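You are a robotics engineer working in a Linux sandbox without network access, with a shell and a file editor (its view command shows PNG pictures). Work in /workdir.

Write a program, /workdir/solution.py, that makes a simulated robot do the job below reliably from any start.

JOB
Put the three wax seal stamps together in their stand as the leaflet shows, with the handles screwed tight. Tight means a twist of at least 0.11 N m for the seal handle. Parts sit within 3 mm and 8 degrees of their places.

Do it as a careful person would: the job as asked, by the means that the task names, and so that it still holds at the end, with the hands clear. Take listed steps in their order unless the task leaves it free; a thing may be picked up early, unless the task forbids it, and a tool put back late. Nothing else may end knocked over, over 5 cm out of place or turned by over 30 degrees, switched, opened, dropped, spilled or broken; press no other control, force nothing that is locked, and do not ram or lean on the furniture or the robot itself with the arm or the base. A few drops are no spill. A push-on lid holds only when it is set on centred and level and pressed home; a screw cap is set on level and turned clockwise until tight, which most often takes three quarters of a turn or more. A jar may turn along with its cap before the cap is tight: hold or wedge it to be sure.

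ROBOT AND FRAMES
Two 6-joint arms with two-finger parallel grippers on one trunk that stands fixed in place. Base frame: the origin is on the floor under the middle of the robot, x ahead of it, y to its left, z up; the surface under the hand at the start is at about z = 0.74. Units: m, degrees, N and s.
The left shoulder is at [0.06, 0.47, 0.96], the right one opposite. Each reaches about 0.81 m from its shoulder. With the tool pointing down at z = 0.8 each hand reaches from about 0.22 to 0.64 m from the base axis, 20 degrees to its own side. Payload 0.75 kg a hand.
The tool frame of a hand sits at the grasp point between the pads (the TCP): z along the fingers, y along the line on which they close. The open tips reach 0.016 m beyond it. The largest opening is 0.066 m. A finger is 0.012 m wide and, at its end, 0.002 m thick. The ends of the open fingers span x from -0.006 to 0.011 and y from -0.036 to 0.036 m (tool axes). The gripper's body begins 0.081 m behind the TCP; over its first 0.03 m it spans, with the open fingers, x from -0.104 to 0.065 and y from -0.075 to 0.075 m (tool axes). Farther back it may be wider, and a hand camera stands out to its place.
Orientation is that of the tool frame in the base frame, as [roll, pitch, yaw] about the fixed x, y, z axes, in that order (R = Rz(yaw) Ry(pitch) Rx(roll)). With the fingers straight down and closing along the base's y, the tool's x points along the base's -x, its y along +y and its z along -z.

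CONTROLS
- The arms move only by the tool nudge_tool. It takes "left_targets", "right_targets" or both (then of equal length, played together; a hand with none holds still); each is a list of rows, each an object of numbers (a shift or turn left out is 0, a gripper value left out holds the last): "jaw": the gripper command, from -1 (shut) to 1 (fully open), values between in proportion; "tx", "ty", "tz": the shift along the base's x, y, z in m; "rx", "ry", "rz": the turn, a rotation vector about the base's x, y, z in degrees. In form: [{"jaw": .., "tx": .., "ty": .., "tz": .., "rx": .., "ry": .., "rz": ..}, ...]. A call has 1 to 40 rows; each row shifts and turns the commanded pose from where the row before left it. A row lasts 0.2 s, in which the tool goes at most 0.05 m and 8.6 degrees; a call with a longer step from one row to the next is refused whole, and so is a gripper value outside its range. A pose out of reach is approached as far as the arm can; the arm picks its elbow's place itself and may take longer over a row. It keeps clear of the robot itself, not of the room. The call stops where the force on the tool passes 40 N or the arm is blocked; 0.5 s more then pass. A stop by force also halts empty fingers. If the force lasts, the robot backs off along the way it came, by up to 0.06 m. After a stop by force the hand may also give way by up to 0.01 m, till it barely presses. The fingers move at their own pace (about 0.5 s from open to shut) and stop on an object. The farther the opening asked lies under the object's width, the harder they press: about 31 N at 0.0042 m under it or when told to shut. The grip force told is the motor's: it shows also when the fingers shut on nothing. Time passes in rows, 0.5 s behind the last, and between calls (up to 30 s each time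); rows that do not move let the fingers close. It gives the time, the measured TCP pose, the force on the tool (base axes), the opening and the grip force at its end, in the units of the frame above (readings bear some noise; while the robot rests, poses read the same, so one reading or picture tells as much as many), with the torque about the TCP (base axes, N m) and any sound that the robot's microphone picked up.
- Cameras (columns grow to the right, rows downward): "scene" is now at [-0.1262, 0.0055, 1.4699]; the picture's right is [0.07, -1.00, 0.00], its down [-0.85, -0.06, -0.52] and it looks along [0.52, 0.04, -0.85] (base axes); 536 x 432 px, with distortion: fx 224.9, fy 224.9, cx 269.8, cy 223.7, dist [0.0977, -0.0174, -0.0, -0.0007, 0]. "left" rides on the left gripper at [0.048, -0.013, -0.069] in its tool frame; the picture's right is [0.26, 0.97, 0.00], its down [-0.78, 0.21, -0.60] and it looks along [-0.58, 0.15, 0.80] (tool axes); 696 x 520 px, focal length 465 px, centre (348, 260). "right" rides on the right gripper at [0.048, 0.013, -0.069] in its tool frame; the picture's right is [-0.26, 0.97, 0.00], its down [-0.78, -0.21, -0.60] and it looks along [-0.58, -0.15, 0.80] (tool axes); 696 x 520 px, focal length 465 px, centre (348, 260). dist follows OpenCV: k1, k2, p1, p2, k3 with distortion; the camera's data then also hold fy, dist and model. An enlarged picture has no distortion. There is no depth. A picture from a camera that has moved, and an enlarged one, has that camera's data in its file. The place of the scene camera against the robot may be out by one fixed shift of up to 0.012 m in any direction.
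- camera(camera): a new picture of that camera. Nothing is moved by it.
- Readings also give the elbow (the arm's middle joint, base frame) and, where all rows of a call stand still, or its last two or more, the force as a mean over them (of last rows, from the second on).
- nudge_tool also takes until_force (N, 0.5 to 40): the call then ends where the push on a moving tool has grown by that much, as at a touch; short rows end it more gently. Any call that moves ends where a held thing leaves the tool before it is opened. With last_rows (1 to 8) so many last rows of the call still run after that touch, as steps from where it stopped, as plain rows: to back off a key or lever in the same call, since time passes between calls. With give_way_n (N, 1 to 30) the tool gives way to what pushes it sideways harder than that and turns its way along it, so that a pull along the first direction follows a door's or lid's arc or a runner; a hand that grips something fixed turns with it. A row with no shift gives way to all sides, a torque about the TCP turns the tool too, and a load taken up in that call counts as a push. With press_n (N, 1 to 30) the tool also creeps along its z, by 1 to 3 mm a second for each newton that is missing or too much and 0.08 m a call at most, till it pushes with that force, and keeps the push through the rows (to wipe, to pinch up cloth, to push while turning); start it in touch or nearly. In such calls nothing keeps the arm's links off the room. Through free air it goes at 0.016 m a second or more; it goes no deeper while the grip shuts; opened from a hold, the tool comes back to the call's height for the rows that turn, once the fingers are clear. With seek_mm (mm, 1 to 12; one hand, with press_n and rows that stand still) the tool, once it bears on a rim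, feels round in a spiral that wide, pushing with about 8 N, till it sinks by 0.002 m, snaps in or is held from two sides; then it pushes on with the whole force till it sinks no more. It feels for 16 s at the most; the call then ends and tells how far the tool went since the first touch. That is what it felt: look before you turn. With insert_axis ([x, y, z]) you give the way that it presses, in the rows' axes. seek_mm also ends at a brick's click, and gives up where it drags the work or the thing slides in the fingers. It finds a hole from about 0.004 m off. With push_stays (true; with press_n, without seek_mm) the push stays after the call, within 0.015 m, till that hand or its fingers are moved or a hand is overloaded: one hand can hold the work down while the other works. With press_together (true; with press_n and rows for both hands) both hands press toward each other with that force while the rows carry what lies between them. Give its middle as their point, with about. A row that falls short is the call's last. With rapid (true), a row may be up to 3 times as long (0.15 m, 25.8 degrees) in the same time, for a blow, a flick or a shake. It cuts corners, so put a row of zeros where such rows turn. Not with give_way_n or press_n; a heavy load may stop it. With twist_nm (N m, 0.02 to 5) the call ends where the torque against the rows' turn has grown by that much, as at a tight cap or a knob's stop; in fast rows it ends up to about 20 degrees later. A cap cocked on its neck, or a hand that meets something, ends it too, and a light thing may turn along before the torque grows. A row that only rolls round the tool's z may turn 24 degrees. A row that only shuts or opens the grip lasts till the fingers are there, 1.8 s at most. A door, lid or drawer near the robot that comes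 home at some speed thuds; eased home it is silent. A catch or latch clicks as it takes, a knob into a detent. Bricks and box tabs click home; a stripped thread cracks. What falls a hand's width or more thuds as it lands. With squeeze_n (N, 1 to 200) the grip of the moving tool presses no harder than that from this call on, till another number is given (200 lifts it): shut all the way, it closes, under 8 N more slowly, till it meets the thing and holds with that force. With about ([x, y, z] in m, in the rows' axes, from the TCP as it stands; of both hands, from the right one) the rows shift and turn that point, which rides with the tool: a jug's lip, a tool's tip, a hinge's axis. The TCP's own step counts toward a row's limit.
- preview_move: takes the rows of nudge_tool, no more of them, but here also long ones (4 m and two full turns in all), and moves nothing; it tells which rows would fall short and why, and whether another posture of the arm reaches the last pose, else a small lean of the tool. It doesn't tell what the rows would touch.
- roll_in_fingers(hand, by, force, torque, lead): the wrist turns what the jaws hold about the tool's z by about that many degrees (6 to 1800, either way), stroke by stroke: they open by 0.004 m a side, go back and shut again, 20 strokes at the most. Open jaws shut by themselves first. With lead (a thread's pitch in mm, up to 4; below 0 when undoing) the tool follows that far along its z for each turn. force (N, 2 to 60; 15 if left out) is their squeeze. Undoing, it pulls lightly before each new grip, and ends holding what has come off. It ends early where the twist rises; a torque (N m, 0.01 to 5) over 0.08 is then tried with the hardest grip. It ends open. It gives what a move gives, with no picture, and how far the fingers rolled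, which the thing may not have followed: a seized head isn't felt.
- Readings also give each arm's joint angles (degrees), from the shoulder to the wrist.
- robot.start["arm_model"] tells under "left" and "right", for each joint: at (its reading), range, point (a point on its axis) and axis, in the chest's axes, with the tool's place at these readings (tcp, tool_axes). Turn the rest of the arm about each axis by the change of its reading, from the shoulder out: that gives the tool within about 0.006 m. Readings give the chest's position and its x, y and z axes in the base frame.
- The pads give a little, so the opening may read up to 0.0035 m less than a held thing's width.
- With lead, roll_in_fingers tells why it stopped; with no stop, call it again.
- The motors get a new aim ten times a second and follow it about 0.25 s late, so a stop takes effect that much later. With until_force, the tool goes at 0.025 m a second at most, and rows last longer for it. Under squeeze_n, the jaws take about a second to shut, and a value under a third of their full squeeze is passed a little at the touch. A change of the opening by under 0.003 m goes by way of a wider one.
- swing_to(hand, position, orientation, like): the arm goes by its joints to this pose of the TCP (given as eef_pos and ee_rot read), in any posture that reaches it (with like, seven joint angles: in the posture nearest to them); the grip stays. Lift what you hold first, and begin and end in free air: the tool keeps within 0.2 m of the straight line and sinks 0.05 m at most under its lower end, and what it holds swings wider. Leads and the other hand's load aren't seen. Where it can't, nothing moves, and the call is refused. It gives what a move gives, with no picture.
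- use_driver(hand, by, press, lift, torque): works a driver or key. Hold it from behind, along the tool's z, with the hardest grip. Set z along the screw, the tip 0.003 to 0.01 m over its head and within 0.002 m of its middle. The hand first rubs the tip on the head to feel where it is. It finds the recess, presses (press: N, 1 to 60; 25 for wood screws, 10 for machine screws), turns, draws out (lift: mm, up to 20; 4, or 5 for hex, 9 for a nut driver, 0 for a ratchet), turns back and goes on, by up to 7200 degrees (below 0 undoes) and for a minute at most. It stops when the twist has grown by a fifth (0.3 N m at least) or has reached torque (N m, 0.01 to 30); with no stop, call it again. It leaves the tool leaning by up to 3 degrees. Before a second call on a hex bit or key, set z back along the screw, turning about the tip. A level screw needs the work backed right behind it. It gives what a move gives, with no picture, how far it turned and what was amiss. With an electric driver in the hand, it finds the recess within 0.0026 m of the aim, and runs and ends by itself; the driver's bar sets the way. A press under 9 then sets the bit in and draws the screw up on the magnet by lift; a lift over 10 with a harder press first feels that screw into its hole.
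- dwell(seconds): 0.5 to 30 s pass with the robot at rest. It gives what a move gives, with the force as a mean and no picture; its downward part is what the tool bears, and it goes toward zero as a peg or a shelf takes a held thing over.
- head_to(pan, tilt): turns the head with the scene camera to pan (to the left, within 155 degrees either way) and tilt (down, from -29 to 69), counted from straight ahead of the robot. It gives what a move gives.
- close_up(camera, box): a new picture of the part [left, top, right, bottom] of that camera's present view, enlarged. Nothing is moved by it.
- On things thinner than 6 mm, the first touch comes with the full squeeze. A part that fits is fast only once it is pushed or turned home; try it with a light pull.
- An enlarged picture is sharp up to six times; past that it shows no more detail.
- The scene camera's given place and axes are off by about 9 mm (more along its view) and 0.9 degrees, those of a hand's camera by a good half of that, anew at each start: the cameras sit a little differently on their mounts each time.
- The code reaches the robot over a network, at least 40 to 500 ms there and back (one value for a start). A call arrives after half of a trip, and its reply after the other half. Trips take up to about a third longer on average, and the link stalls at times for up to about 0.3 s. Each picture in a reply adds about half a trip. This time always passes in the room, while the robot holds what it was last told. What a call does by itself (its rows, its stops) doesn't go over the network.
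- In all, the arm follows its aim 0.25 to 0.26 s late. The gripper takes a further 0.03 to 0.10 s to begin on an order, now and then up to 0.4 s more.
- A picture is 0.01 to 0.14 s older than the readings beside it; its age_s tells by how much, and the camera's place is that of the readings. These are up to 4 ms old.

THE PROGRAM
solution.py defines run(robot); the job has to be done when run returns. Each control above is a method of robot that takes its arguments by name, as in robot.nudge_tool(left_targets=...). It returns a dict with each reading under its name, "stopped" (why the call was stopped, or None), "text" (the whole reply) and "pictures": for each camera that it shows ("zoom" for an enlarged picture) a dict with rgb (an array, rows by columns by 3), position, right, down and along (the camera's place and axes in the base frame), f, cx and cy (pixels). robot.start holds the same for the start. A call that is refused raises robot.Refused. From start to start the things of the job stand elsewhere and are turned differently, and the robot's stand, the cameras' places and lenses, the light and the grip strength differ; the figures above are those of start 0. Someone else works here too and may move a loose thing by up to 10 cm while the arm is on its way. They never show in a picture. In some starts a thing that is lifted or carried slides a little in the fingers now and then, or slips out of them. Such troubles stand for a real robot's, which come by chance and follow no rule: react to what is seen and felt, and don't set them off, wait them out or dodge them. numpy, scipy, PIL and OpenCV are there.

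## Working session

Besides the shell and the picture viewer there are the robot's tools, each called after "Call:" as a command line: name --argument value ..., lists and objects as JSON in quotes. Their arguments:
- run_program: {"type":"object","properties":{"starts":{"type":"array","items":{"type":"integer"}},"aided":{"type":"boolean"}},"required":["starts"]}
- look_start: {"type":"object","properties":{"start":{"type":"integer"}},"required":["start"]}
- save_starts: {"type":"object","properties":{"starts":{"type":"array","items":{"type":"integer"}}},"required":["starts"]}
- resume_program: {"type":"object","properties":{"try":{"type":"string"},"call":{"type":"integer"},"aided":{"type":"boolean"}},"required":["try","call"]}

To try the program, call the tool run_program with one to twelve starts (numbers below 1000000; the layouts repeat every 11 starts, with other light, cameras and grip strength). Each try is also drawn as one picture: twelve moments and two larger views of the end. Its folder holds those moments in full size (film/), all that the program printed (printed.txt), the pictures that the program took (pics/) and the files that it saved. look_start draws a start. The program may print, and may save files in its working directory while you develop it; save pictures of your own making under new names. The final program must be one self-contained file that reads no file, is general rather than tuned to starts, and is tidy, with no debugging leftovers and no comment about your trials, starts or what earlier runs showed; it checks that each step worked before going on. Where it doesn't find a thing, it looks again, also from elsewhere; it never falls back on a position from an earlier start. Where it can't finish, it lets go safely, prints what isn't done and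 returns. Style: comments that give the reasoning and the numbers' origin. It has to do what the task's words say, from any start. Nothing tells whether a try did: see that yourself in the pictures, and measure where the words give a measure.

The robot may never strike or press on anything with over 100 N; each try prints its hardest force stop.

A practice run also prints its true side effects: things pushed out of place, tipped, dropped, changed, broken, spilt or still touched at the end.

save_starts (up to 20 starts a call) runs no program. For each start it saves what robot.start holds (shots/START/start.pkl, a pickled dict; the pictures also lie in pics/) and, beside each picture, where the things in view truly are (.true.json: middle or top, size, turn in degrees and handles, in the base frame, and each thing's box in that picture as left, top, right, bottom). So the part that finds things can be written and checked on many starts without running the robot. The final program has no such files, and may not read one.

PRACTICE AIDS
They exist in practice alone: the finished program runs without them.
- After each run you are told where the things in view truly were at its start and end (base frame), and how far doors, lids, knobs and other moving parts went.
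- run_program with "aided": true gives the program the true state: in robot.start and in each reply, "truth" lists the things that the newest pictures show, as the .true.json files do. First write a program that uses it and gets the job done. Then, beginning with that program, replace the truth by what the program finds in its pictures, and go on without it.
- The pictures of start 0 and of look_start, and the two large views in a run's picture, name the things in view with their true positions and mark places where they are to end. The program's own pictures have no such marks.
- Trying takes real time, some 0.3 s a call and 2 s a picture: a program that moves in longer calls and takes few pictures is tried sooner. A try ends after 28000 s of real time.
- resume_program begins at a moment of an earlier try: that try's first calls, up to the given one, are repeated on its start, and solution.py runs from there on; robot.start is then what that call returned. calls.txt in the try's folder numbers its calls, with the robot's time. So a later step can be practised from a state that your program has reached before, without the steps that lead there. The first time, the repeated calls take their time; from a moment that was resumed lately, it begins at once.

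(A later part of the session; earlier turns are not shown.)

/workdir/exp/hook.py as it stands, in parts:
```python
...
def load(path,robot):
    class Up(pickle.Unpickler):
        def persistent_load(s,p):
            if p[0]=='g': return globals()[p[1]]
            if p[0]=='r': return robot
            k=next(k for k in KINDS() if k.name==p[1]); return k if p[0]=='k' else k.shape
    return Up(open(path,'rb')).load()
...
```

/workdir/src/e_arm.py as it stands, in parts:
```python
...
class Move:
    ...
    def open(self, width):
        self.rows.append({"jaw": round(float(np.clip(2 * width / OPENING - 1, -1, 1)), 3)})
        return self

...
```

View /workdir/runs/020_start6/film.png

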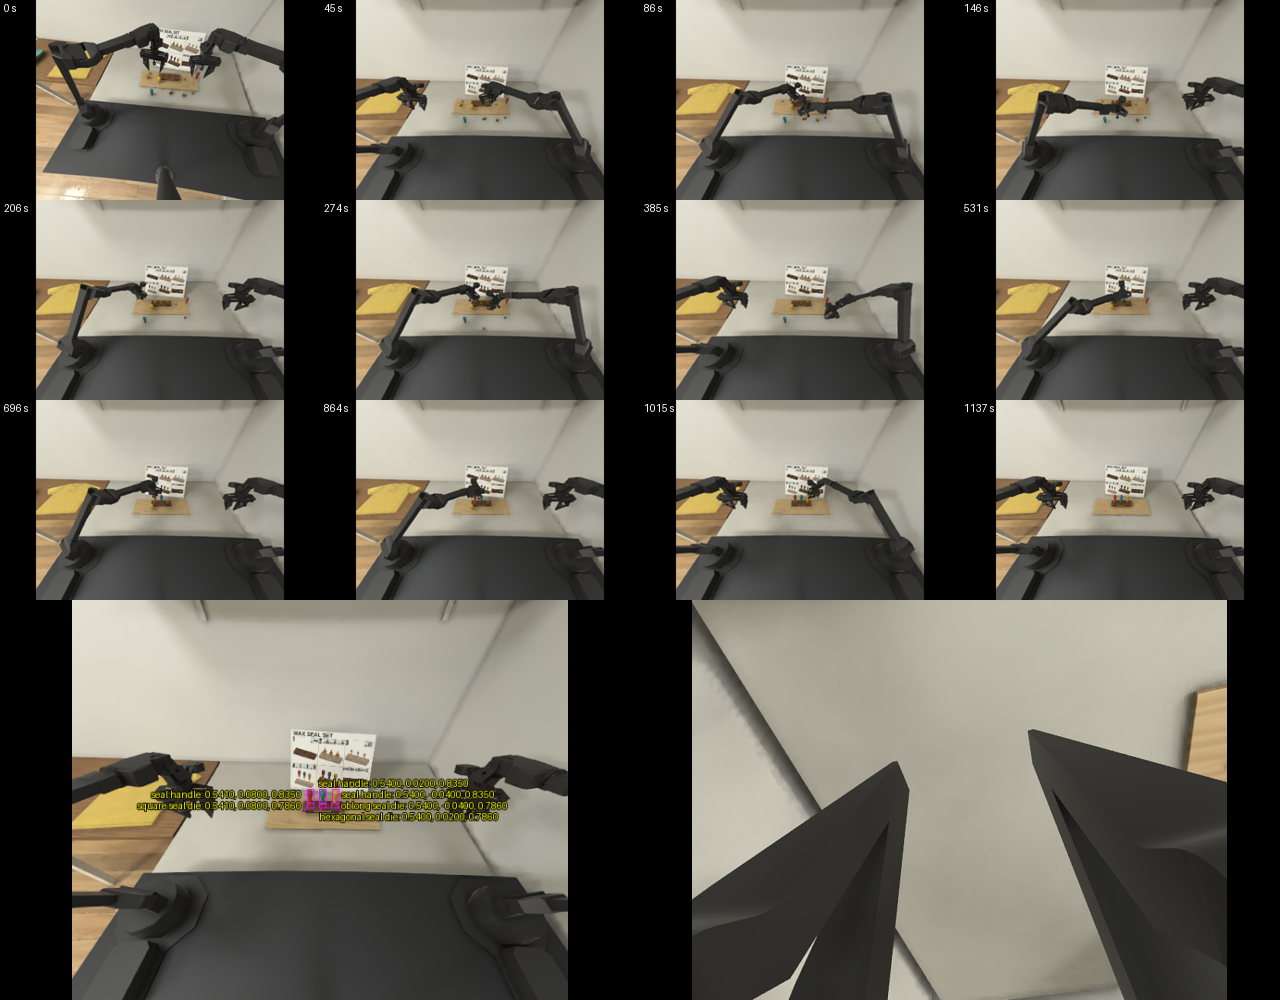

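```bash
cd /workdir && cat > tools/lg.sh <<'EOF'
#!/bin/bash
# tools/lg.sh RUN FROM TO : compact log by call number
awk -v a=${2:-0} -v b=${3:-99999} '{n=substr($1,2)+0; if (n>=a && n<=b) print}' /workdir/runs/$1/dbg.txt | grep -v -E 'take_post|next_move ->|transfer ->|search|release ->|insert ->|pick ->' | sed -E 's/ cpu [0-9.]+$//; s/ +/ /g; s/ [0-9.]+s( |$)/ /; s/ tilt 0\/0//; s/see True //; s/sup /s/; s/hexagonal/hex/; s/ \]/]/g; s/\[ /[/g; s/-0\. /0 /g; s/\. / /g' 
EOF
chmod +x tools/lg.sh; tools/lg.sh 020_start6 94 | grep -E 'False|None|RAISED|lower|trim|transfer|screw' | cut -c1-170
```

```text
[99 180s] trim -> 0.0008 l [531.4 25.8 818.1] az-51 l26 bend44 w6.6 F[10 -9 -4.] M[0.24 0.18 -0.02]
[100 182s] lower -> -0.0011 l [532.5 25.4 806.1] az-51 l27 bend44 w6.6 F[12 -11 10.] M[0.38 0.31 -0.03]
[103 186s] transfer plan collar [0.564, 0.216, 0.75] direct True
[107 198s] see None #54 l yellow handle s0.00 n 0 sur 0.0 d [0 0 0 0 0 0.] 
[114 209s] see None #58 l square die s0.16 n 191 sur 0.2 d [-0.1 -0.1 0 0 0 -0.] 
[117 217s] see False #60 l square die s0.13 n 183 sur 0.1 d [-0.1 -0.1 0 0 0 -0.1] 
[117 217s] insert RAISED the square die has left its seat
[117 217s] transfer RAISED the square die has left its seat
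[125 236s] lower -> -0.0014 l [270.1 -2.1 762.4] az-90 l3 bend66 w15.9 F[-3 7 9.] M[-0.12 0 0.]
[128 239s] set_down -> None l [271.5 0.6 806.6] az-90 l3 bend66 w33.9 F[0 0 -8.] M[-0.35 -0.09 0.02]
[138 245s] survey -> None 
[138 245s] recover -> None 
[138 245s] transfer plan square die [0.527, 0.083, 0.772] direct True
[141 256s] see None #73 l yellow handle s0.00 n 0 sur 0.0 d [0 0 0 0 0 0.] 
[153 278s] trim -> 0.0000 l [529.5 86.3 823.6] az-37 l24 bend59 w6.4 F[15 -13 -6.] M[0.25 0.3 0.]
[154 281s] lower -> -0.0005 l [530.1 86.5 814.8] az-36 l24 bend59 w6.4 F[2 0 9.] M[0.31 0.2 -0.03]
[157 284s] transfer plan collar [0.268, 0.001, 0.741] direct True
[176 322s] trim -> 0.0007 l [533.4 83.2 836.1] az-58 l16 bend43 w15.9 F[0 -1 -5.] M[0.13 0.04 -0.03]
[177 326s] lower -> 0.0003 l [534.1 82.7 809.6] az-58 l16 bend44 w15.9 F[2 -1 10.] M[0.1 0.09 -0.05]
[180 329s] transfer plan collar [0.525, -0.126, 0.75] direct True
[196 361s] trim -> 0.0003 r [532.5 -37.5 830.8] az30 l25 bend43 w16.3 F[1 0 2.] M[0.24 -0.25 0.1]
[197 364s] lower -> -0.0002 r [533.6 -37.9 808.5] az30 l25 bend45 w16.0 F[-5 -6 8.] M[0.35 -0.24 0.05]
[200 368s] transfer plan collar [0.376, -0.194, 0.741] direct True
[215 401s] trim -> 0.0004 r [530 20.2 832.7] az43 l35 bend42 w16.0 F[2 1 5.] M[-0.28 0.29 -0.03]
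[216 406s] lower -> -0.0010 r [530 19.9 808.6] az43 l35 bend42 w16.0 F[-12 -14 8.] M[0.3 -0.22 0.09]
[219 409s] transfer plan teal handle [0.33, 0.161, 0.741] direct True
[231 436s] see None #132 l hex die s0.00 n 0 sur 0.0 d [0 0 0 0 0 0.] 
[231 436s] see None #133 l collar s0.00 n 0 sur 0.0 d [0 0 0 0 0 0.] 
[235 445s] see None #135 l hex die s0.00 n 0 sur 0.0 d [0 0 0 0 0 0.] 
[235 445s] see None #136 l collar s0.00 n 0 sur 0.0 d [0 0 0 0 0 0.] 
[240 452s] trim -> 0.0018 l [528.2 21.8 875.9] az-2 l36 bend42 w26.3 F[15 -20 -2.] M[0.19 0.25 0.2]
[241 454s] lower -> -0.0006 l [529.7 22.9 866.2] az-2 l37 bend42 w26.3 F[-12 16 7.] M[-0.21 0.03 -0.16]
[242 454s] see None #143 r hex die s0.25 n 149 sur 0.1 d [0 0 0 0 0 -0.] 
[242 454s] see None #144 r collar s0.26 n 126 sur 0.2 d [0 -0.1 0 0 0 0.] 
[247 466s] see None #147 l hex die s0.00 n 0 sur 0.0 d [0 0 0 0 0 0.] 
[247 466s] see None #148 l collar s0.00 n 0 sur 0.0 d [0 0 0 0 0 0.] 
[247 466s] screw seat teal handle
[250 474s] see None #151 l hex die s0.00 n 0 sur 0.0 d [0 0 0 0 0 0.] 
[250 474s] see None #152 l collar s0.00 n 0 sur 0.0 d [0 0 0 0 0 0.] 
[250 474s] see None #155 l yellow handle s0.00 n 0 sur 0.0 d [0 0 0 0 0 0.] 
[252 478s] see None #157 l hex die s0.00 n 0 sur 0.0 d [0 0 0 0 0 0.] 
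[252 478s] see None #158 l collar s0.00 n 0 sur 0.0 d [0 0 0 0 0 0.] 
[252 478s] stroke 90 [] False ([0.54, 0.019, 0.84], -159.0)
[254 487s] stroke 195 [0.23] False ([0.54, 0.019, 0.839], 96.0)
[256 496s] stroke 300 [0.3] False ([0.54, 0.019, 0.839], -9.0)
[258 505s] stroke 405 [0.26] False ([0.54, 0.019, 0.839], -113.0)
[261 513s] see None #161 l hex die s0.00 n 0 sur 0.0 d [0 0 0 0 0 0.] 
[261 513s] see None #162 l collar s0.00 n 0 sur 0.0 d [0 0 0 0 0 0.] 
[261 513s] stroke 510 [0.22] False ([0.54, 0.019, 0.838], 142.0)
[263 522s] stroke 615 [0.24] False ([0.54, 0.019, 0.838], 37.0)
[265 531s] stroke 720 [0.22] False ([0.54, 0.019, 0.837], -68.0)
[267 540s] stroke 825 [0.27] False ([0.54, 0.019, 0.837], -173.0)
[270 549s] see None #165 l hex die s0.00 n 0 sur 0.0 d [0 0 0 0 0 0.] 
[270 549s] see None #166 l collar s0.00 n 0 sur 0.0 d [0 0 0 0 0 0.] 
[270 549s] stroke 930 [0.25] False ([0.54, 0.019, 0.837], 82.0)
[272 558s] stroke 1035 [0.25] False ([0.54, 0.019, 0.836], -23.0)
[274 567s] stroke 1140 [0.28] False ([0.54, 0.019, 0.836], -127.0)
[276 576s] stroke 1245 [0.25] False ([0.54, 0.019, 0.836], 128.0)
[279 584s] see None #169 l hex die s0.00 n 0 sur 0.0 d [0 0 0 0 0 0.] 
[279 584s] see None #170 l collar s0.00 n 0 sur 0.0 d [0 0 0 0 0 0.] 
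[279 584s] stroke 1350 [0.27] False ([0.54, 0.019, 0.835], 24.0)
[281 594s] stroke 1455 [0.36] False ([0.54, 0.019, 0.835], -80.0)
[283 603s] stroke 1560 [0.52] False ([0.54, 0.019, 0.835], -96.0)
[285 612s] stroke 1665 [0.52] False ([0.54, 0.019, 0.835], -98.0)
[288 621s] see None #173 l hex die s0.00 n 0 sur 0.0 d [0 0 0 0 0 0.] 
[288 621s] see None #174 l collar s0.00 n 0 sur 0.0 d [0 0 0 0 0 0.] 
[288 621s] stroke 1770 [0.51] False ([0.54, 0.019, 0.835], -100.0)
[290 630s] stroke 1875 [0.53] False ([0.54, 0.019, 0.835], -100.0)
[294 641s] see None #177 l hex die s0.00 n 0 sur 0.0 d [0 0 0 0 0 0.] 
[294 641s] see None #178 l collar s0.00 n 0 sur 0.0 d [0 0 0 0 0 0.] 
[294 641s] screw -> None 
[294 641s] transfer plan red handle [0.555, -0.232, 0.75] direct True
[307 669s] lower -> 0.0006 r [312.2 -59.1 806.7] az38 l20 bend90 w25.5 F[-2 -6 11.] M[0.09 -0.19 0.12]
[310 672s] set_down -> None r [297.2 -67.6 845.1] az38 l20 bend92 w43.6 F[6 13 -6.] M[0.29 -0.11 0.15]
[310 672s] transfer plan red handle [0.311, -0.059, 0.741] direct True
[320 696s] see None #188 l square die s0.53 n 14 sur 0.1 d [0 0.1 0 0 0 -0.] 
[320 696s] see None #189 l collar s0.00 n 0 sur 0.0 d [0 0 0 0 0 0.] 
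[324 704s] see None #191 l square die s0.00 n 0 sur 0.0 d [0 0 0 0 0 0.] 
[329 711s] trim -> 0.0007 l [532.2 83.3 870.3] az-12 l25 bend52 w26.7 F[-4 4 2.] M[-0.01 -0.12 -0.05]
[330 713s] lower -> -0.0007 l [532.5 83.4 866.5] az-12 l25 bend53 w26.7 F[3 -3 9.] M[0.11 0.18 0.05]
[336 725s] see None #203 l square die s0.00 n 0 sur 0.0 d [0 0 0 0 0 0.] 
[336 725s] see None #204 l collar s0.00 n 0 sur 0.0 d [0 0 0 0 0 0.] 
[336 725s] screw seat red handle
[339 733s] see None #207 l square die s0.00 n 0 sur 0.0 d [0 0 0 0 0 0.] 
[339 733s] see None #208 l collar s0.00 n 0 sur 0.0 d [0 0 0 0 0 0.] 
[339 733s] see None #211 l yellow handle s0.00 n 0 sur 0.0 d [0 0 0 0 0 0.] 
[341 736s] see None #213 l square die s0.00 n 0 sur 0.0 d [0 0 0 0 0 0.] 
[341 736s] see None #214 l collar s0.37 n 19 sur 0.1 d [0 0.1 -0.1 0 0 0.] 
[341 736s] stroke 82 [] False ([0.541, 0.08, 0.84], -9.0)
[343 747s] stroke 202 [0.22] False ([0.541, 0.079, 0.839], -129.0)
[345 756s] stroke 322 [0.19] False ([0.541, 0.079, 0.839], 112.0)
[347 766s] stroke 442 [0.2] False ([0.541, 0.079, 0.838], -7.0)
[350 776s] see None #217 l square die s0.00 n 0 sur 0.0 d [0 0 0 0 0 0.] 
[350 776s] stroke 562 [0.19] False ([0.541, 0.079, 0.838], -127.0)
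[352 786s] stroke 682 [0.23] False ([0.541, 0.079, 0.838], 114.0)
[354 796s] stroke 802 [0.17] False ([0.541, 0.079, 0.837], -5.0)
[356 805s] stroke 922 [0.18] False ([0.541, 0.079, 0.837], -123.0)
[359 815s] see None #221 l square die s0.00 n 0 sur 0.0 d [0 0 0 0 0 0.] 
[359 815s] see None #222 l collar s0.44 n 17 sur 0.1 d [0 0.1 0 0 0 0.] 
[359 815s] stroke 1042 [0.2] False ([0.541, 0.079, 0.836], 117.0)
[361 825s] stroke 1162 [0.21] False ([0.541, 0.079, 0.836], -2.0)
[363 835s] stroke 1282 [0.2] False ([0.541, 0.079, 0.836], -120.0)
[365 844s] stroke 1403 [0.25] False ([0.541, 0.079, 0.835], 120.0)
[368 854s] see None #225 l square die s0.00 n 0 sur 0.0 d [0 0 0 0 0 0.] 
[368 854s] see None #226 l collar s0.00 n 0 sur 0.0 d [0 0 0 0 0 0.] 
[368 854s] stroke 1523 [0.38] False ([0.541, 0.079, 0.835], 44.0)
[370 864s] stroke 1643 [0.38] False ([0.541, 0.079, 0.835], 41.0)
[372 874s] stroke 1763 [0.45] False ([0.541, 0.079, 0.835], 40.0)
[374 883s] stroke 1883 [0.47] False ([0.541, 0.079, 0.835], 39.0)
[377 893s] see None #229 l square die s0.00 n 0 sur 0.0 d [0 0 0 0 0 0.] 
[377 893s] see None #230 l collar s0.00 n 0 sur 0.0 d [0 0 0 0 0 0.] 
[379 895s] see None #233 l square die s0.00 n 0 sur 0.0 d [0 0 0 0 0 0.] 
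[379 895s] see None #234 l collar s0.00 n 0 sur 0.0 d [0 0 0 0 0 0.] 
[379 895s] screw -> None 
[379 895s] transfer plan yellow handle [0.463, 0.111, 0.75] direct True
[391 922s] see None #241 r oblong die s0.00 n 0 sur 0.0 d [0 0 0 0 0 0.] 
[391 922s] see None #242 r collar s0.00 n 0 sur 0.0 d [0 0 0 0 0 0.] 
[395 931s] see None #244 r oblong die s0.00 n 0 sur 0.0 d [0 0 0 0 0 0.] 
[395 931s] see None #245 r collar s0.00 n 0 sur 0.0 d [0 0 0 0 0 0.] 
[401 939s] trim -> 0.0011 r [530.7 -43.4 868.5] az74 l39 bend56 w25.7 F[9 6 -5.] M[-0.01 0.3 0.1]
[402 941s] lower -> -0.0008 r [532.6 -42 862.] az74 l40 bend56 w25.9 F[13 6 11.] M[-0.16 0.39 0.21]
[408 954s] see None #256 r oblong die s0.00 n 0 sur 0.0 d [0 0 0 0 0 0.] 
[408 954s] see None #257 r collar s0.00 n 0 sur 0.0 d [0 0 0 0 0 0.] 
[408 954s] screw seat yellow handle
[411 962s] see None #260 r oblong die s0.00 n 0 sur 0.0 d [0 0 0 0 0 0.] 
[411 962s] see None #261 r collar s0.00 n 0 sur 0.0 d [0 0 0 0 0 0.] 
[413 965s] see None #265 r oblong die s0.00 n 0 sur 0.0 d [0 0 0 0 0 0.] 
[413 965s] see None #266 r collar s0.00 n 0 sur 0.0 d [0 0 0 0 0 0.] 
[414 968s] stroke 82 [] False ([0.54, -0.04, 0.84], 131.0)
[416 977s] stroke 195 [0.2] False ([0.54, -0.04, 0.839], 18.0)
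[418 986s] stroke 307 [0.25] False ([0.54, -0.04, 0.839], -95.0)
[420 996s] stroke 420 [0.29] False ([0.54, -0.041, 0.838], 153.0)
[423 1005s] see None #269 r oblong die s0.00 n 0 sur 0.0 d [0 0 0 0 0 0.] 
[423 1005s] see None #270 r collar s0.00 n 0 sur 0.0 d [0 0 0 0 0 0.] 
[423 1005s] stroke 532 [0.27] False ([0.54, -0.04, 0.838], 39.0)
[425 1015s] stroke 645 [0.22] False ([0.54, -0.04, 0.838], -73.0)
[427 1024s] stroke 758 [0.23] False ([0.54, -0.04, 0.837], 174.0)
[429 1033s] stroke 870 [0.27] False ([0.54, -0.041, 0.837], 62.0)
[432 1043s] see None #273 r oblong die s0.00 n 0 sur 0.0 d [0 0 0 0 0 0.] 
[432 1043s] see None #274 r collar s0.00 n 0 sur 0.0 d [0 0 0 0 0 0.] 
[432 1043s] stroke 982 [0.3] False ([0.54, -0.04, 0.837], -51.0)
[434 1053s] stroke 1095 [0.27] False ([0.54, -0.04, 0.836], -164.0)
[436 1062s] stroke 1208 [0.29] False ([0.54, -0.04, 0.836], 84.0)
[438 1072s] stroke 1320 [0.3] False ([0.54, -0.04, 0.835], -28.0)
[441 1081s] see None #277 r oblong die s0.00 n 0 sur 0.0 d [0 0 0 0 0 0.] 
[441 1081s] see None #278 r collar s0.00 n 0 sur 0.0 d [0 0 0 0 0 0.] 
[441 1081s] stroke 1433 [0.29] False ([0.54, -0.04, 0.835], -142.0)
[443 1091s] stroke 1545 [0.45] False ([0.54, -0.04, 0.835], -176.0)
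[445 1100s] stroke 1658 [0.44] False ([0.54, -0.04, 0.835], -177.0)
[447 1110s] stroke 1770 [0.5] False ([0.54, -0.04, 0.835], -177.0)
[450 1119s] see None #281 r oblong die s0.00 n 0 sur 0.0 d [0 0 0 0 0 0.] 
[450 1119s] see None #282 r collar s0.00 n 0 sur 0.0 d [0 0 0 0 0 0.] 
[450 1119s] stroke 1883 [0.5] False ([0.54, -0.04, 0.835], -178.0)
[454 1131s] see None #285 r oblong die s0.00 n 0 sur 0.0 d [0 0 0 0 0 0.] 
[454 1131s] see None #286 r collar s0.00 n 0 sur 0.0 d [0 0 0 0 0 0.] 
[454 1131s] screw -> None 
```

```bash
cd /workdir && grep -E 'stroke' runs/020_start6/dbg.txt | sed -E 's/ +/ /g; s/False//; s/stroke//' | awk '{printf "%s %s %s %s %s | ", $3,$4,$5,$(NF-1),$NF} NR%4==0{print ""}'
```

```text
90 [] ([0.54, 0.84], -159.0) | 195 [0.23] ([0.54, 0.839], 96.0) | 300 [0.3] ([0.54, 0.839], -9.0) | 405 [0.26] ([0.54, 0.839], -113.0) | 
510 [0.22] ([0.54, 0.838], 142.0) | 615 [0.24] ([0.54, 0.838], 37.0) | 720 [0.22] ([0.54, 0.837], -68.0) | 825 [0.27] ([0.54, 0.837], -173.0) | 
930 [0.25] ([0.54, 0.837], 82.0) | 1035 [0.25] ([0.54, 0.836], -23.0) | 1140 [0.28] ([0.54, 0.836], -127.0) | 1245 [0.25] ([0.54, 0.836], 128.0) | 
1350 [0.27] ([0.54, 0.835], 24.0) | 1455 [0.36] ([0.54, 0.835], -80.0) | 1560 [0.52] ([0.54, 0.835], -96.0) | 1665 [0.52] ([0.54, 0.835], -98.0) | 
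1770 [0.51] ([0.54, 0.835], -100.0) | 1875 [0.53] ([0.54, 0.835], -100.0) | 1980 [0.52] True 0.835], -100.0) | 82 [] ([0.541, 0.84], -9.0) | 
202 [0.22] ([0.541, 0.839], -129.0) | 322 [0.19] ([0.541, 0.839], 112.0) | 442 [0.2] ([0.541, 0.838], -7.0) | 562 [0.19] ([0.541, 0.838], -127.0) | 
682 [0.23] ([0.541, 0.838], 114.0) | 802 [0.17] ([0.541, 0.837], -5.0) | 922 [0.18] ([0.541, 0.837], -123.0) | 1042 [0.2] ([0.541, 0.836], 117.0) | 
1162 [0.21] ([0.541, 0.836], -2.0) | 1282 [0.2] ([0.541, 0.836], -120.0) | 1403 [0.25] ([0.541, 0.835], 120.0) | 1523 [0.38] ([0.541, 0.835], 44.0) | 
1643 [0.38] ([0.541, 0.835], 41.0) | 1763 [0.45] ([0.541, 0.835], 40.0) | 1883 [0.47] ([0.541, 0.835], 39.0) | 2002 [0.44] True 0.835], 38.0) | 
82 [] ([0.54, 0.84], 131.0) | 195 [0.2] ([0.54, 0.839], 18.0) | 307 [0.25] ([0.54, 0.839], -95.0) | 420 [0.29] ([0.54, 0.838], 153.0) | 
532 [0.27] ([0.54, 0.838], 39.0) | 645 [0.22] ([0.54, 0.838], -73.0) | 758 [0.23] ([0.54, 0.837], 174.0) | 870 [0.27] ([0.54, 0.837], 62.0) | 
982 [0.3] ([0.54, 0.837], -51.0) | 1095 [0.27] ([0.54, 0.836], -164.0) | 1208 [0.29] ([0.54, 0.836], 84.0) | 1320 [0.3] ([0.54, 0.835], -28.0) | 
1433 [0.29] ([0.54, 0.835], -142.0) | 1545 [0.45] ([0.54, 0.835], -176.0) | 1658 [0.44] ([0.54, 0.835], -177.0) | 1770 [0.5] ([0.54, 0.835], -177.0) | 
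1883 [0.5] ([0.54, 0.835], -178.0) | 1995 [0.5] True 0.835], -179.0) | 
```

```bash
cd /workdir && cat tools/mont.py; tools/lg.sh 020_start6 103 117; d=runs/020_start6; python3 tools/mont.py 3 0.75 $d/fit013.jpg $d/fit014.jpg $d/fit039.jpg $d/fit057.jpg $d/fit058.jpg $d/fit060.jpg
```

```text
import sys, numpy as np
from PIL import Image, ImageDraw
def mont(fs,cols=3,scale=1.0,out='/workdir/pics/m.png',labels=None):
    ims=[Image.open(f).convert('RGB') if isinstance(f,str) else Image.fromarray(f) for f in fs]
    w=int(max(i.width for i in ims)*scale);h=int(max(i.height for i in ims)*scale)
    rows=(len(ims)+cols-1)//cols
    M=Image.new('RGB',(w*cols,h*rows))
    for k,i in enumerate(ims):
        j=i.resize((int(i.width*scale),int(i.height*scale)),Image.LANCZOS) if scale!=1 else i.copy()
        t=labels[k] if labels else (fs[k].split('/')[-1] if isinstance(fs[k],str) else str(k))
        d=ImageDraw.Draw(j); d.rectangle([0,0,6*len(t)+4,12],fill=(0,0,0)); d.text((2,0),t,fill=(255,255,0))
        M.paste(j,(k%cols*w,k//cols*h))
    M.save(out)
if __name__=='__main__':
    mont(sys.argv[3:],int(sys.argv[1]),float(sys.argv[2]))
[103 186s] #51 l stand s0.55 n 365 sur 0.1 d [0.2 -0.1 0.2 0 0 0.] 
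[103 186s] #52 l hex die s0.63 n 191 sur 0.7 d [-0.1 -0.1 -0.5 0.2 -0.3 -1.8] err [-6.4 3.6 0.8] tilt 1/0 yaw 58/-93.0
[103 186s] transfer plan collar [0.564, 0.216, 0.75] direct True
[107 198s] #53 l collar s0.72 n 119 sur 0.2 d [-0.4 0.1 0.3 0 0 -0.] err [-7.6 3.8 1.3] yaw -3/135.0
[107 198s] see None #54 l yellow handle s0.00 n 0 sur 0.0 d [0 0 0 0 0 0.] 
[109 201s] #55 l collar s0.74 n 162 sur 0.6 d [-0.1 0.2 0.5 0 -0.1 0.2] err [-7.9 4 1.5] yaw -3/135.0
[110 202s] reach_for -> True l [563.1 216.9 771.6] az-25 l15 bend65 w33.5 F[17 -8 -6.] M[0.12 0.38 0.01]
[114 209s] #56 l collar s0.71 n 126 sur 0.1 d [-0.1 0 0.3 0.3 0.1 -0.] err [-6.1 3.8 1.2] yaw -36/101.0
[114 209s] #57 l stand s0.61 n 379 sur 0.6 d [0.2 -0.7 0.5 -0.1 0 0.] 
[114 209s] see None #58 l square die s0.16 n 191 sur 0.2 d [-0.1 -0.1 0 0 0 -0.] 
[114 209s] insert left seat collar .
[117 217s] #59 l stand s0.65 n 415 sur 0.1 d [-0.1 0.1 -0.1 0 0 -0.] 
[117 217s] see False #60 l square die s0.13 n 183 sur 0.1 d [-0.1 -0.1 0 0 0 -0.1] 
[117 217s] insert RAISED the square die has left its seat
[117 217s] transfer RAISED the square die has left its seat
[117 217s] recover
```

View /workdir/pics/m.png

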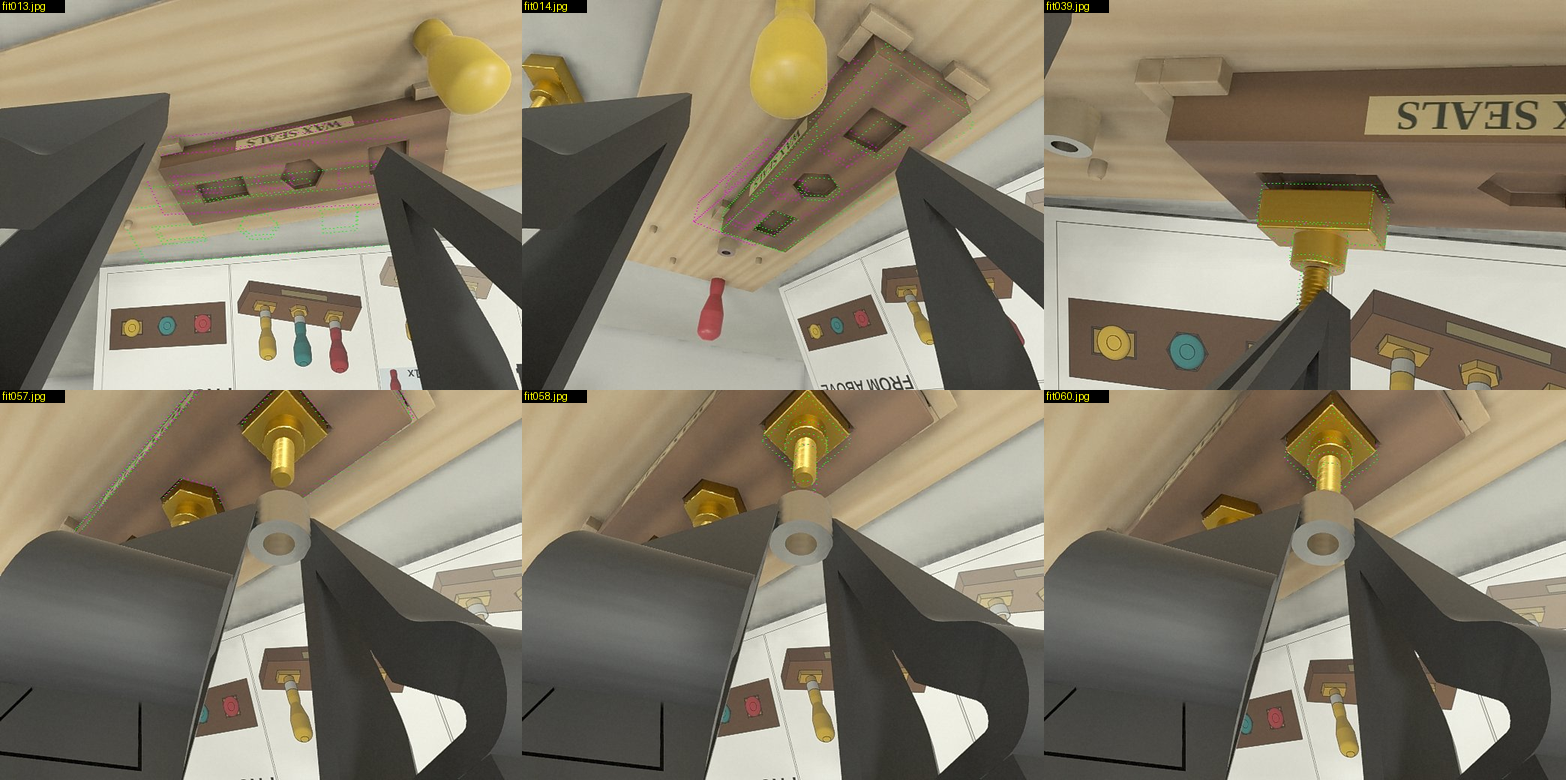

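```bash
cd /workdir && tools/lg.sh 020_start1 0 260 | grep -v 'n 0 sur' | grep -v ' s ' | cut -c1-150 | awk 'NR<=8 || /collar|RAISED|lower|trim|False/'
```

```text
[17 27s] #13 l stand s0.67 n 654 sur 5.8 d [4.6 -14.5 0.8 -3.5 0.3 -2.1] 
[17 27s] #14 l board s0.70 n 162 sur 0.3 d [0.1 0 0 0.1 0 0.1] 
[19 32s] #15 l stand s0.60 n 564 sur 4.3 d [-3.4 -1.1 -0.9 0 0.2 -0.3] 
[19 32s] #16 l board s0.71 n 189 sur 3.3 d [0.5 -0.1 -0.5 0 -0.2 -0.1] 
[27 47s] #17 r stand s0.79 n 553 sur 1.7 d [6.2 5.7 1.2 2.2 0.3 -2.] 
[27 47s] #18 r board s0.67 n 228 sur 1.4 d [0.1 0 -0.1 0 0.1 -0.] 
[29 51s] #19 r stand s0.73 n 596 sur 1.1 d [0.5 0 0.6 0 -0.3 -0.1] 
[29 51s] #20 r board s0.75 n 251 sur 2.6 d [0.1 -0.1 -0.2 -0.1 0 -0.] 
[48 92s] trim -> 0.0009 l [531.8 79.5 815.7] az-30 l24 bend56 w6.7 F[0 2 1.] M[0 0.06 0.02]
[49 94s] lower -> -0.0017 l [532.6 80.1 805.8] az-30 l24 bend57 w6.7 F[3 -3 9.] M[0.14 0.19 0.03]
[70 139s] trim -> 0.0001 l [529.4 -38.8 817.7] az-45 l35 bend35 w6.7 F[2 -1 1.] M[-0.13 -0.23 0.03]
[71 141s] lower -> -0.0013 l [529.2 -39.2 805.7] az-45 l35 bend35 w6.7 F[5 -5 9.] M[0.2 0.22 0.]
[89 177s] trim -> 0.0003 l [531.2 21.7 815.8] az-52 l27 bend44 w6.4 F[18 -15 -4.] M[0.13 0.25 -0.05]
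[90 180s] lower -> -0.0016 l [532 21.5 805.2] az-52 l27 bend44 w6.4 F[5 -3 8.] M[0.19 0.3 0.02]
[93 183s] transfer plan collar [0.659, 0.318, 0.739] direct True
[97 196s] #55 l collar s0.45 n 133 sur 0.3 d [-0.7 0.9 -0.4 0 0.1 1.3] err [-8.1 1.9 -0.7] yaw 1/-123.0
[99 199s] #56 l collar s0.67 n 193 sur 0.5 d [0.3 -0.3 -0.3 0 0 0.2] err [-7.6 1.7 -0.7] yaw 2/-123.0
[105 210s] #57 l collar s0.66 n 167 sur 0.2 d [-0.1 0 -0.3 0.3 0.5 -0.] err [-7.5 2.1 -1.] tilt 1/0 yaw -30/-154.0
[105 210s] insert left seat collar .
[108 218s] #62 l collar s0.66 n 168 sur 0.0 d [0 -0.1 0 -0.1 0 0.] err [-7.3 2.5 -1.3] yaw -30/-154.0
[109 218s] #65 r collar s0.64 n 49 sur 2.6 d [0.4 -0.4 -0.5 -0.2 -0.2 -0.1] err [-6.8 2.5 -2.] yaw -30/-154.0
[113 225s] trim -> 0.0017 l [534 79.6 834.7] az-52 l16 bend44 w16.5 F[13 -10 -4.] M[-0.18 -0.18 0.02]
[114 228s] lower -> 0.0125 l [537.7 75.4 820.2] az-52 l18 bend45 w16.2 F[7 -6 15.] M[0.23 0.33 -0.04]
[117 232s] see False #68 l collar s0.08 n 162 sur 0.3 d [0.3 -0.4 0.3 -0.1 -0.1 0.] 
[117 232s] see False #69 l collar s0.09 n 163 sur 0.0 d [0.3 -0.3 0.5 -0.4 -0.4 0.] 
[117 232s] insert RAISED the collar doesn't show in the fingers
[117 232s] transfer RAISED the collar doesn't show in the fingers
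[123 247s] see False #70 l collar s0.15 n 167 sur 0.5 d [-0.4 1.3 -1.8 -5 -1.5 0.] 
[123 247s] see False #71 l collar s0.15 n 168 sur 0.3 d [-0.4 1.3 -1.8 -5 -1.7 -0.] 
[123 247s] recover RAISED the collar doesn't show in the fingers
[126 252s] see False #72 l collar s0.14 n 167 sur 0.3 d [-0.3 1.2 -2 -5.1 -1.4 -0.1] 
[126 252s] #73 l collar s0.57 n 155 sur 4.9 d [-1.7 5.9 5.9 42.8 11.9 0.1] err [-7.3 2.6 -1.4] tilt 44/43 yaw -45/178.0
[128 257s] #74 l collar s0.58 n 152 sur 0.1 d [0.1 0 -0.2 0.3 0 -0.1] err [-7 2 -1.] tilt 24/22 yaw -21/-156.0
[130 261s] lower -> 0.0137 l [268.1 -119.3 774.5] az-45 l36 bend61 w16.0 F[-2 10 4.] M[0.04 0.06 0.1]
[133 265s] see None #75 l collar s0.06 n 33 sur 0.4 d [-1.6 -1.6 0 0 0 -0.1] 
[133 265s] set_down RAISED the collar didn't stay where it was put
[133 265s] recover RAISED the collar didn't stay where it was put
[143 274s] transfer plan collar [0.262, -0.115, 0.739] direct True
[146 287s] #83 l collar s0.52 n 105 sur 0.2 d [-0.8 0.9 -0.1 0 0 0.7] err [-8.2 1 -0.7] yaw -1/-158.0
[148 291s] #84 l collar s0.38 n 168 sur 0.1 d [-0.1 0.3 0.1 0 0 0.] err [-8.3 1.3 -0.7] yaw -1/-158.0
[151 297s] pick RAISED the collar isn't in the fingers
[151 297s] transfer RAISED the collar isn't in the fingers
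[161 306s] transfer plan collar [0.47, 0.221, 0.748] direct True
[164 318s] #92 l collar s0.72 n 96 sur 0.1 d [0.4 0.5 0 0 0 -0.9] err [-7.2 1.7 -0.7] yaw 1/77.0
[166 322s] #94 l collar s0.67 n 165 sur 0.5 d [-0.2 0.5 0.1 0 0 -0.1] err [-7.3 2 -0.6] yaw 1/77.0
[169 329s] pick RAISED the collar isn't in the fingers
[169 329s] transfer RAISED the collar isn't in the fingers
[179 337s] transfer plan collar [0.47, 0.221, 0.748] direct True
[182 350s] #102 l collar s0.70 n 93 sur 0.1 d [-0.1 0.3 -0.2 0 0 0.1] err [-7.5 1.5 -0.7] yaw 3/77.0
[184 354s] #104 l collar s0.69 n 133 sur 0.1 d [-0.1 0 -0.1 0 0 0.2] err [-7.5 1.4 -0.7] yaw 3/77.0
[187 360s] pick RAISED the collar isn't in the fingers
[187 360s] transfer RAISED the collar isn't in the fingers
[197 368s] transfer plan collar [0.263, -0.114, 0.739] direct True
[200 382s] #112 l collar s0.56 n 89 sur 0.1 d [0.1 0.5 -0.1 0 0 0.8] err [-7.4 1 -0.7] yaw 1/-158.0
[202 385s] #113 l collar s0.47 n 169 sur 0.3 d [-0.1 0.3 0.2 0 0 0.] err [-7.5 1.3 -0.6] yaw 1/-158.0
[205 391s] pick RAISED the collar isn't in the fingers
[205 391s] transfer RAISED the collar isn't in the fingers
[215 400s] transfer plan collar [0.47, 0.221, 0.748] direct True
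[218 413s] #121 l collar s0.67 n 119 sur 0.4 d [0.9 0.9 0.1 0.1 0 -0.8] err [-6.8 2.2 -0.6] yaw 2/77.0
[220 416s] #123 l collar s0.68 n 168 sur 0.4 d [0 0.5 0 0 0 -0.5] err [-6.8 2.5 -0.6] yaw 2/77.0
[223 423s] pick RAISED the collar isn't in the fingers
[223 423s] transfer RAISED the collar isn't in the fingers
[233 430s] transfer plan collar [0.263, -0.114, 0.739] direct True
[236 445s] #131 l collar s0.59 n 110 sur 0.5 d [-1.2 0.9 0 0 0 1.1] err [-8.4 1.5 -0.6] yaw 1/-158.0
[238 448s] #132 l collar s0.54 n 169 sur 0.3 d [-0.3 0.2 0.1 0 0 0.] err [-8.6 1.8 -0.5] yaw 1/-158.0
[241 454s] pick RAISED the collar isn't in the fingers
[241 454s] transfer RAISED the collar isn't in the fingers
[251 463s] transfer plan collar [0.471, 0.222, 0.748] direct True
[254 477s] #140 l collar s0.72 n 94 sur 0.2 d [-0.6 0.7 -0.2 0 0 -1.4] err [-7.8 2 -0.6] yaw 2/77.0
[256 481s] #142 l collar s0.62 n 169 sur 0.7 d [-0.6 0.2 0 0 0.1 -0.6] err [-7.6 1.5 -0.5] yaw 1/77.0
[259 487s] pick RAISED the collar isn't in the fingers
[259 487s] transfer RAISED the collar isn't in the fingers
```

```bash
cd /workdir && tools/lg.sh 020_start1 105 117 | cut -c1-150; tools/lg.sh 020_start1 146 151 | cut -c1-150; cat > tools/calls.py <<'EOF'
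import sys,pickle,numpy as np
np.set_printoptions(suppress=True,precision=2,linewidth=200)
L=pickle.load(open('/workdir/runs/%s/log.pkl'%sys.argv[1],'rb'))
for i in range(int(sys.argv[2]),int(sys.argv[3])+1):
    n,k,r,t,a=L[i-1]
    if n!='nudge_tool': print(i,n); continue
    s='left' if 'left_targets' in k else 'right'; rows=k[s+'_targets']; j=s=='right'
    print(i,s[0],len(rows),[x['jaw'] for x in rows if 'jaw' in x],{a:b for a,b in k.items() if 'targets' not in a},'%.0fs'%r['time'],np.array(r[s+'_eef_pos'])*1e3,'w',r[s+'_gripper_width'],'g',r[s+'_grip_force'],'F',np.array(r[s+'_wrist_force']).round(0),r['stopped'] or '')
EOF
python3 tools/calls.py 020_start1 106 116; python3 tools/calls.py 020_start1 144 153;  d=runs/020_start1; python3 tools/mont.py 3 0.75 $d/fit061.jpg $d/fit062.jpg $d/fit064.jpg $d/fit065.jpg $d/fit068.jpg $d/fit084.jpg
```

```text
[105 210s] #57 l collar s0.66 n 167 sur 0.2 d [-0.1 0 -0.3 0.3 0.5 -0.] err [-7.5 2.1 -1.] tilt 1/0 yaw -30/-154.0
[105 210s] #58 l stand s0.55 n 337 sur 0.5 d [-0.3 0.2 -0.1 0.1 0 -0.1] 
[105 210s] #59 l square die s0.55 n 173 sur 0.6 d [-0.2 0.1 0 0 0 0.1] err [-7.6 1.3 -0.9] yaw 90/-90.0
[105 210s] insert left seat collar .
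[108 218s] #60 l stand s0.53 n 333 sur 1.6 d [0.3 -0.2 0.6 0 -0.1 -0.] 
[108 218s] #61 l square die s0.56 n 187 sur 0.1 d [0 0.1 0 0 0 0.1] err [-7.5 1.5 -0.9] yaw 90/-90.0
[108 218s] #62 l collar s0.66 n 168 sur 0.0 d [0 -0.1 0 -0.1 0 0.] err [-7.3 2.5 -1.3] yaw -30/-154.0
[109 218s] #63 r stand s0.80 n 414 sur 0.9 d [0.1 -0.8 -0.2 -0.1 0 -0.1] 
[109 218s] #64 r square die s0.52 n 262 sur 1.5 d [0.1 -0.2 0 0 0 0.2] err [-7.3 1.5 -1.] yaw 91/-90.0
[109 218s] #65 r collar s0.64 n 49 sur 2.6 d [0.4 -0.4 -0.5 -0.2 -0.2 -0.1] err [-6.8 2.5 -2.] yaw -30/-154.0
[113 225s] trim -> 0.0017 l [534 79.6 834.7] az-52 l16 bend44 w16.5 F[13 -10 -4.] M[-0.18 -0.18 0.02]
[114 228s] lower -> 0.0125 l [537.7 75.4 820.2] az-52 l18 bend45 w16.2 F[7 -6 15.] M[0.23 0.33 -0.04]
[117 232s] #66 l stand s0.52 n 358 sur 2.0 d [-0.4 0.2 -0.3 0 0.1 -0.] 
[117 232s] #67 l square die s0.55 n 188 sur 1.0 d [0.1 0.3 0 0 0 -0.2] err [-8.3 2 -1.1] yaw 90/-90.0
[117 232s] see False #68 l collar s0.08 n 162 sur 0.3 d [0.3 -0.4 0.3 -0.1 -0.1 0.] 
[117 232s] see False #69 l collar s0.09 n 163 sur 0.0 d [0.3 -0.3 0.5 -0.4 -0.4 0.] 
[117 232s] insert RAISED the collar doesn't show in the fingers
[117 232s] transfer RAISED the collar doesn't show in the fingers
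[117 232s] recover
[146 287s] #83 l collar s0.52 n 105 sur 0.2 d [-0.8 0.9 -0.1 0 0 0.7] err [-8.2 1 -0.7] yaw -1/-158.0
[148 291s] #84 l collar s0.38 n 168 sur 0.1 d [-0.1 0.3 0.1 0 0 0.] err [-8.3 1.3 -0.7] yaw -1/-158.0
[150 296s] reach_for -> True l [261 -114.9 776.9] az-84 l15 bend41 w33.9 F[1 1 2.] M[0.22 0.01 -0.05]
[151 297s] pick RAISED the collar isn't in the fingers
[151 297s] transfer RAISED the collar isn't in the fingers
[151 297s] recover
106 r 22 [] {} 216s [401.3  11.5 875.9] w 0.0658 g 0.1 F [1. 4. 5.] 
107 l 6 [] {} 218s [539.   74.4 838.1] w 0.0165 g 19.3 F [ 21. -15.  -3.] 
108 camera
109 close_up
110 l 2 [] {} 221s [537.6  75.3 837.1] w 0.0165 g 20.6 F [ 19. -15.  -3.] 
111 l 2 [] {} 222s [540.1  73.4 840.2] w 0.0165 g 19.9 F [12. -8. -4.] 
112 l 2 [] {} 223s [539.8  73.8 840.2] w 0.0165 g 19.9 F [ 16. -12.  -3.] 
113 l 2 [] {} 225s [539.6  73.9 840.4] w 0.0165 g 20.2 F [ 13. -10.  -4.] 
114 l 14 [] {} 228s [543.6  70.1 826.3] w 0.0162 g 19.8 F [ 7. -6. 15.] 
115 l 5 [] {} 230s [542.   71.5 837.4] w 0.016 g 20.2 F [11. -8. -6.] 
116 l 5 [] {} 232s [538.7  74.2 838.1] w 0.016 g 19.8 F [-18.  14.  -0.] 
144 l 1 [0.03] {} 282s [ 305.7  411.9 1001.6] w 0.0339 g 0.0 F [ 5. -2. -1.] 
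145 l 25 [] {} 287s [ 262.4 -114.   831.3] w 0.0339 g 0.0 F [ 1. -4.  5.] 
146 camera
147 l 11 [] {} 291s [ 264.6 -124.6  786.7] w 0.0339 g 0.1 F [-7. 20.  3.] 
148 camera
149 l 8 [] {} 294s [ 263.3 -123.   782.3] w 0.0339 g 0.0 F [ 3. -8.  3.] 
150 l 7 [] {} 296s [ 263.1 -122.8  782. ] w 0.0339 g 0.0 F [1. 1. 2.] 
151 l 1 [-1.0] {'squeeze_n': 24} 297s [ 263.2 -122.9  781.5] w 0.0 g 15.9 F [0. 2. 2.] 
152 l 1 [0.091] {} 298s [ 263.3 -122.8  781.3] w 0.0361 g 0.0 F [-1.  2.  2.] 
153 l 7 [] {} 301s [ 262.6 -115.   846.5] w 0.0361 g 0.1 F [  7. -21.  -3.] 
```

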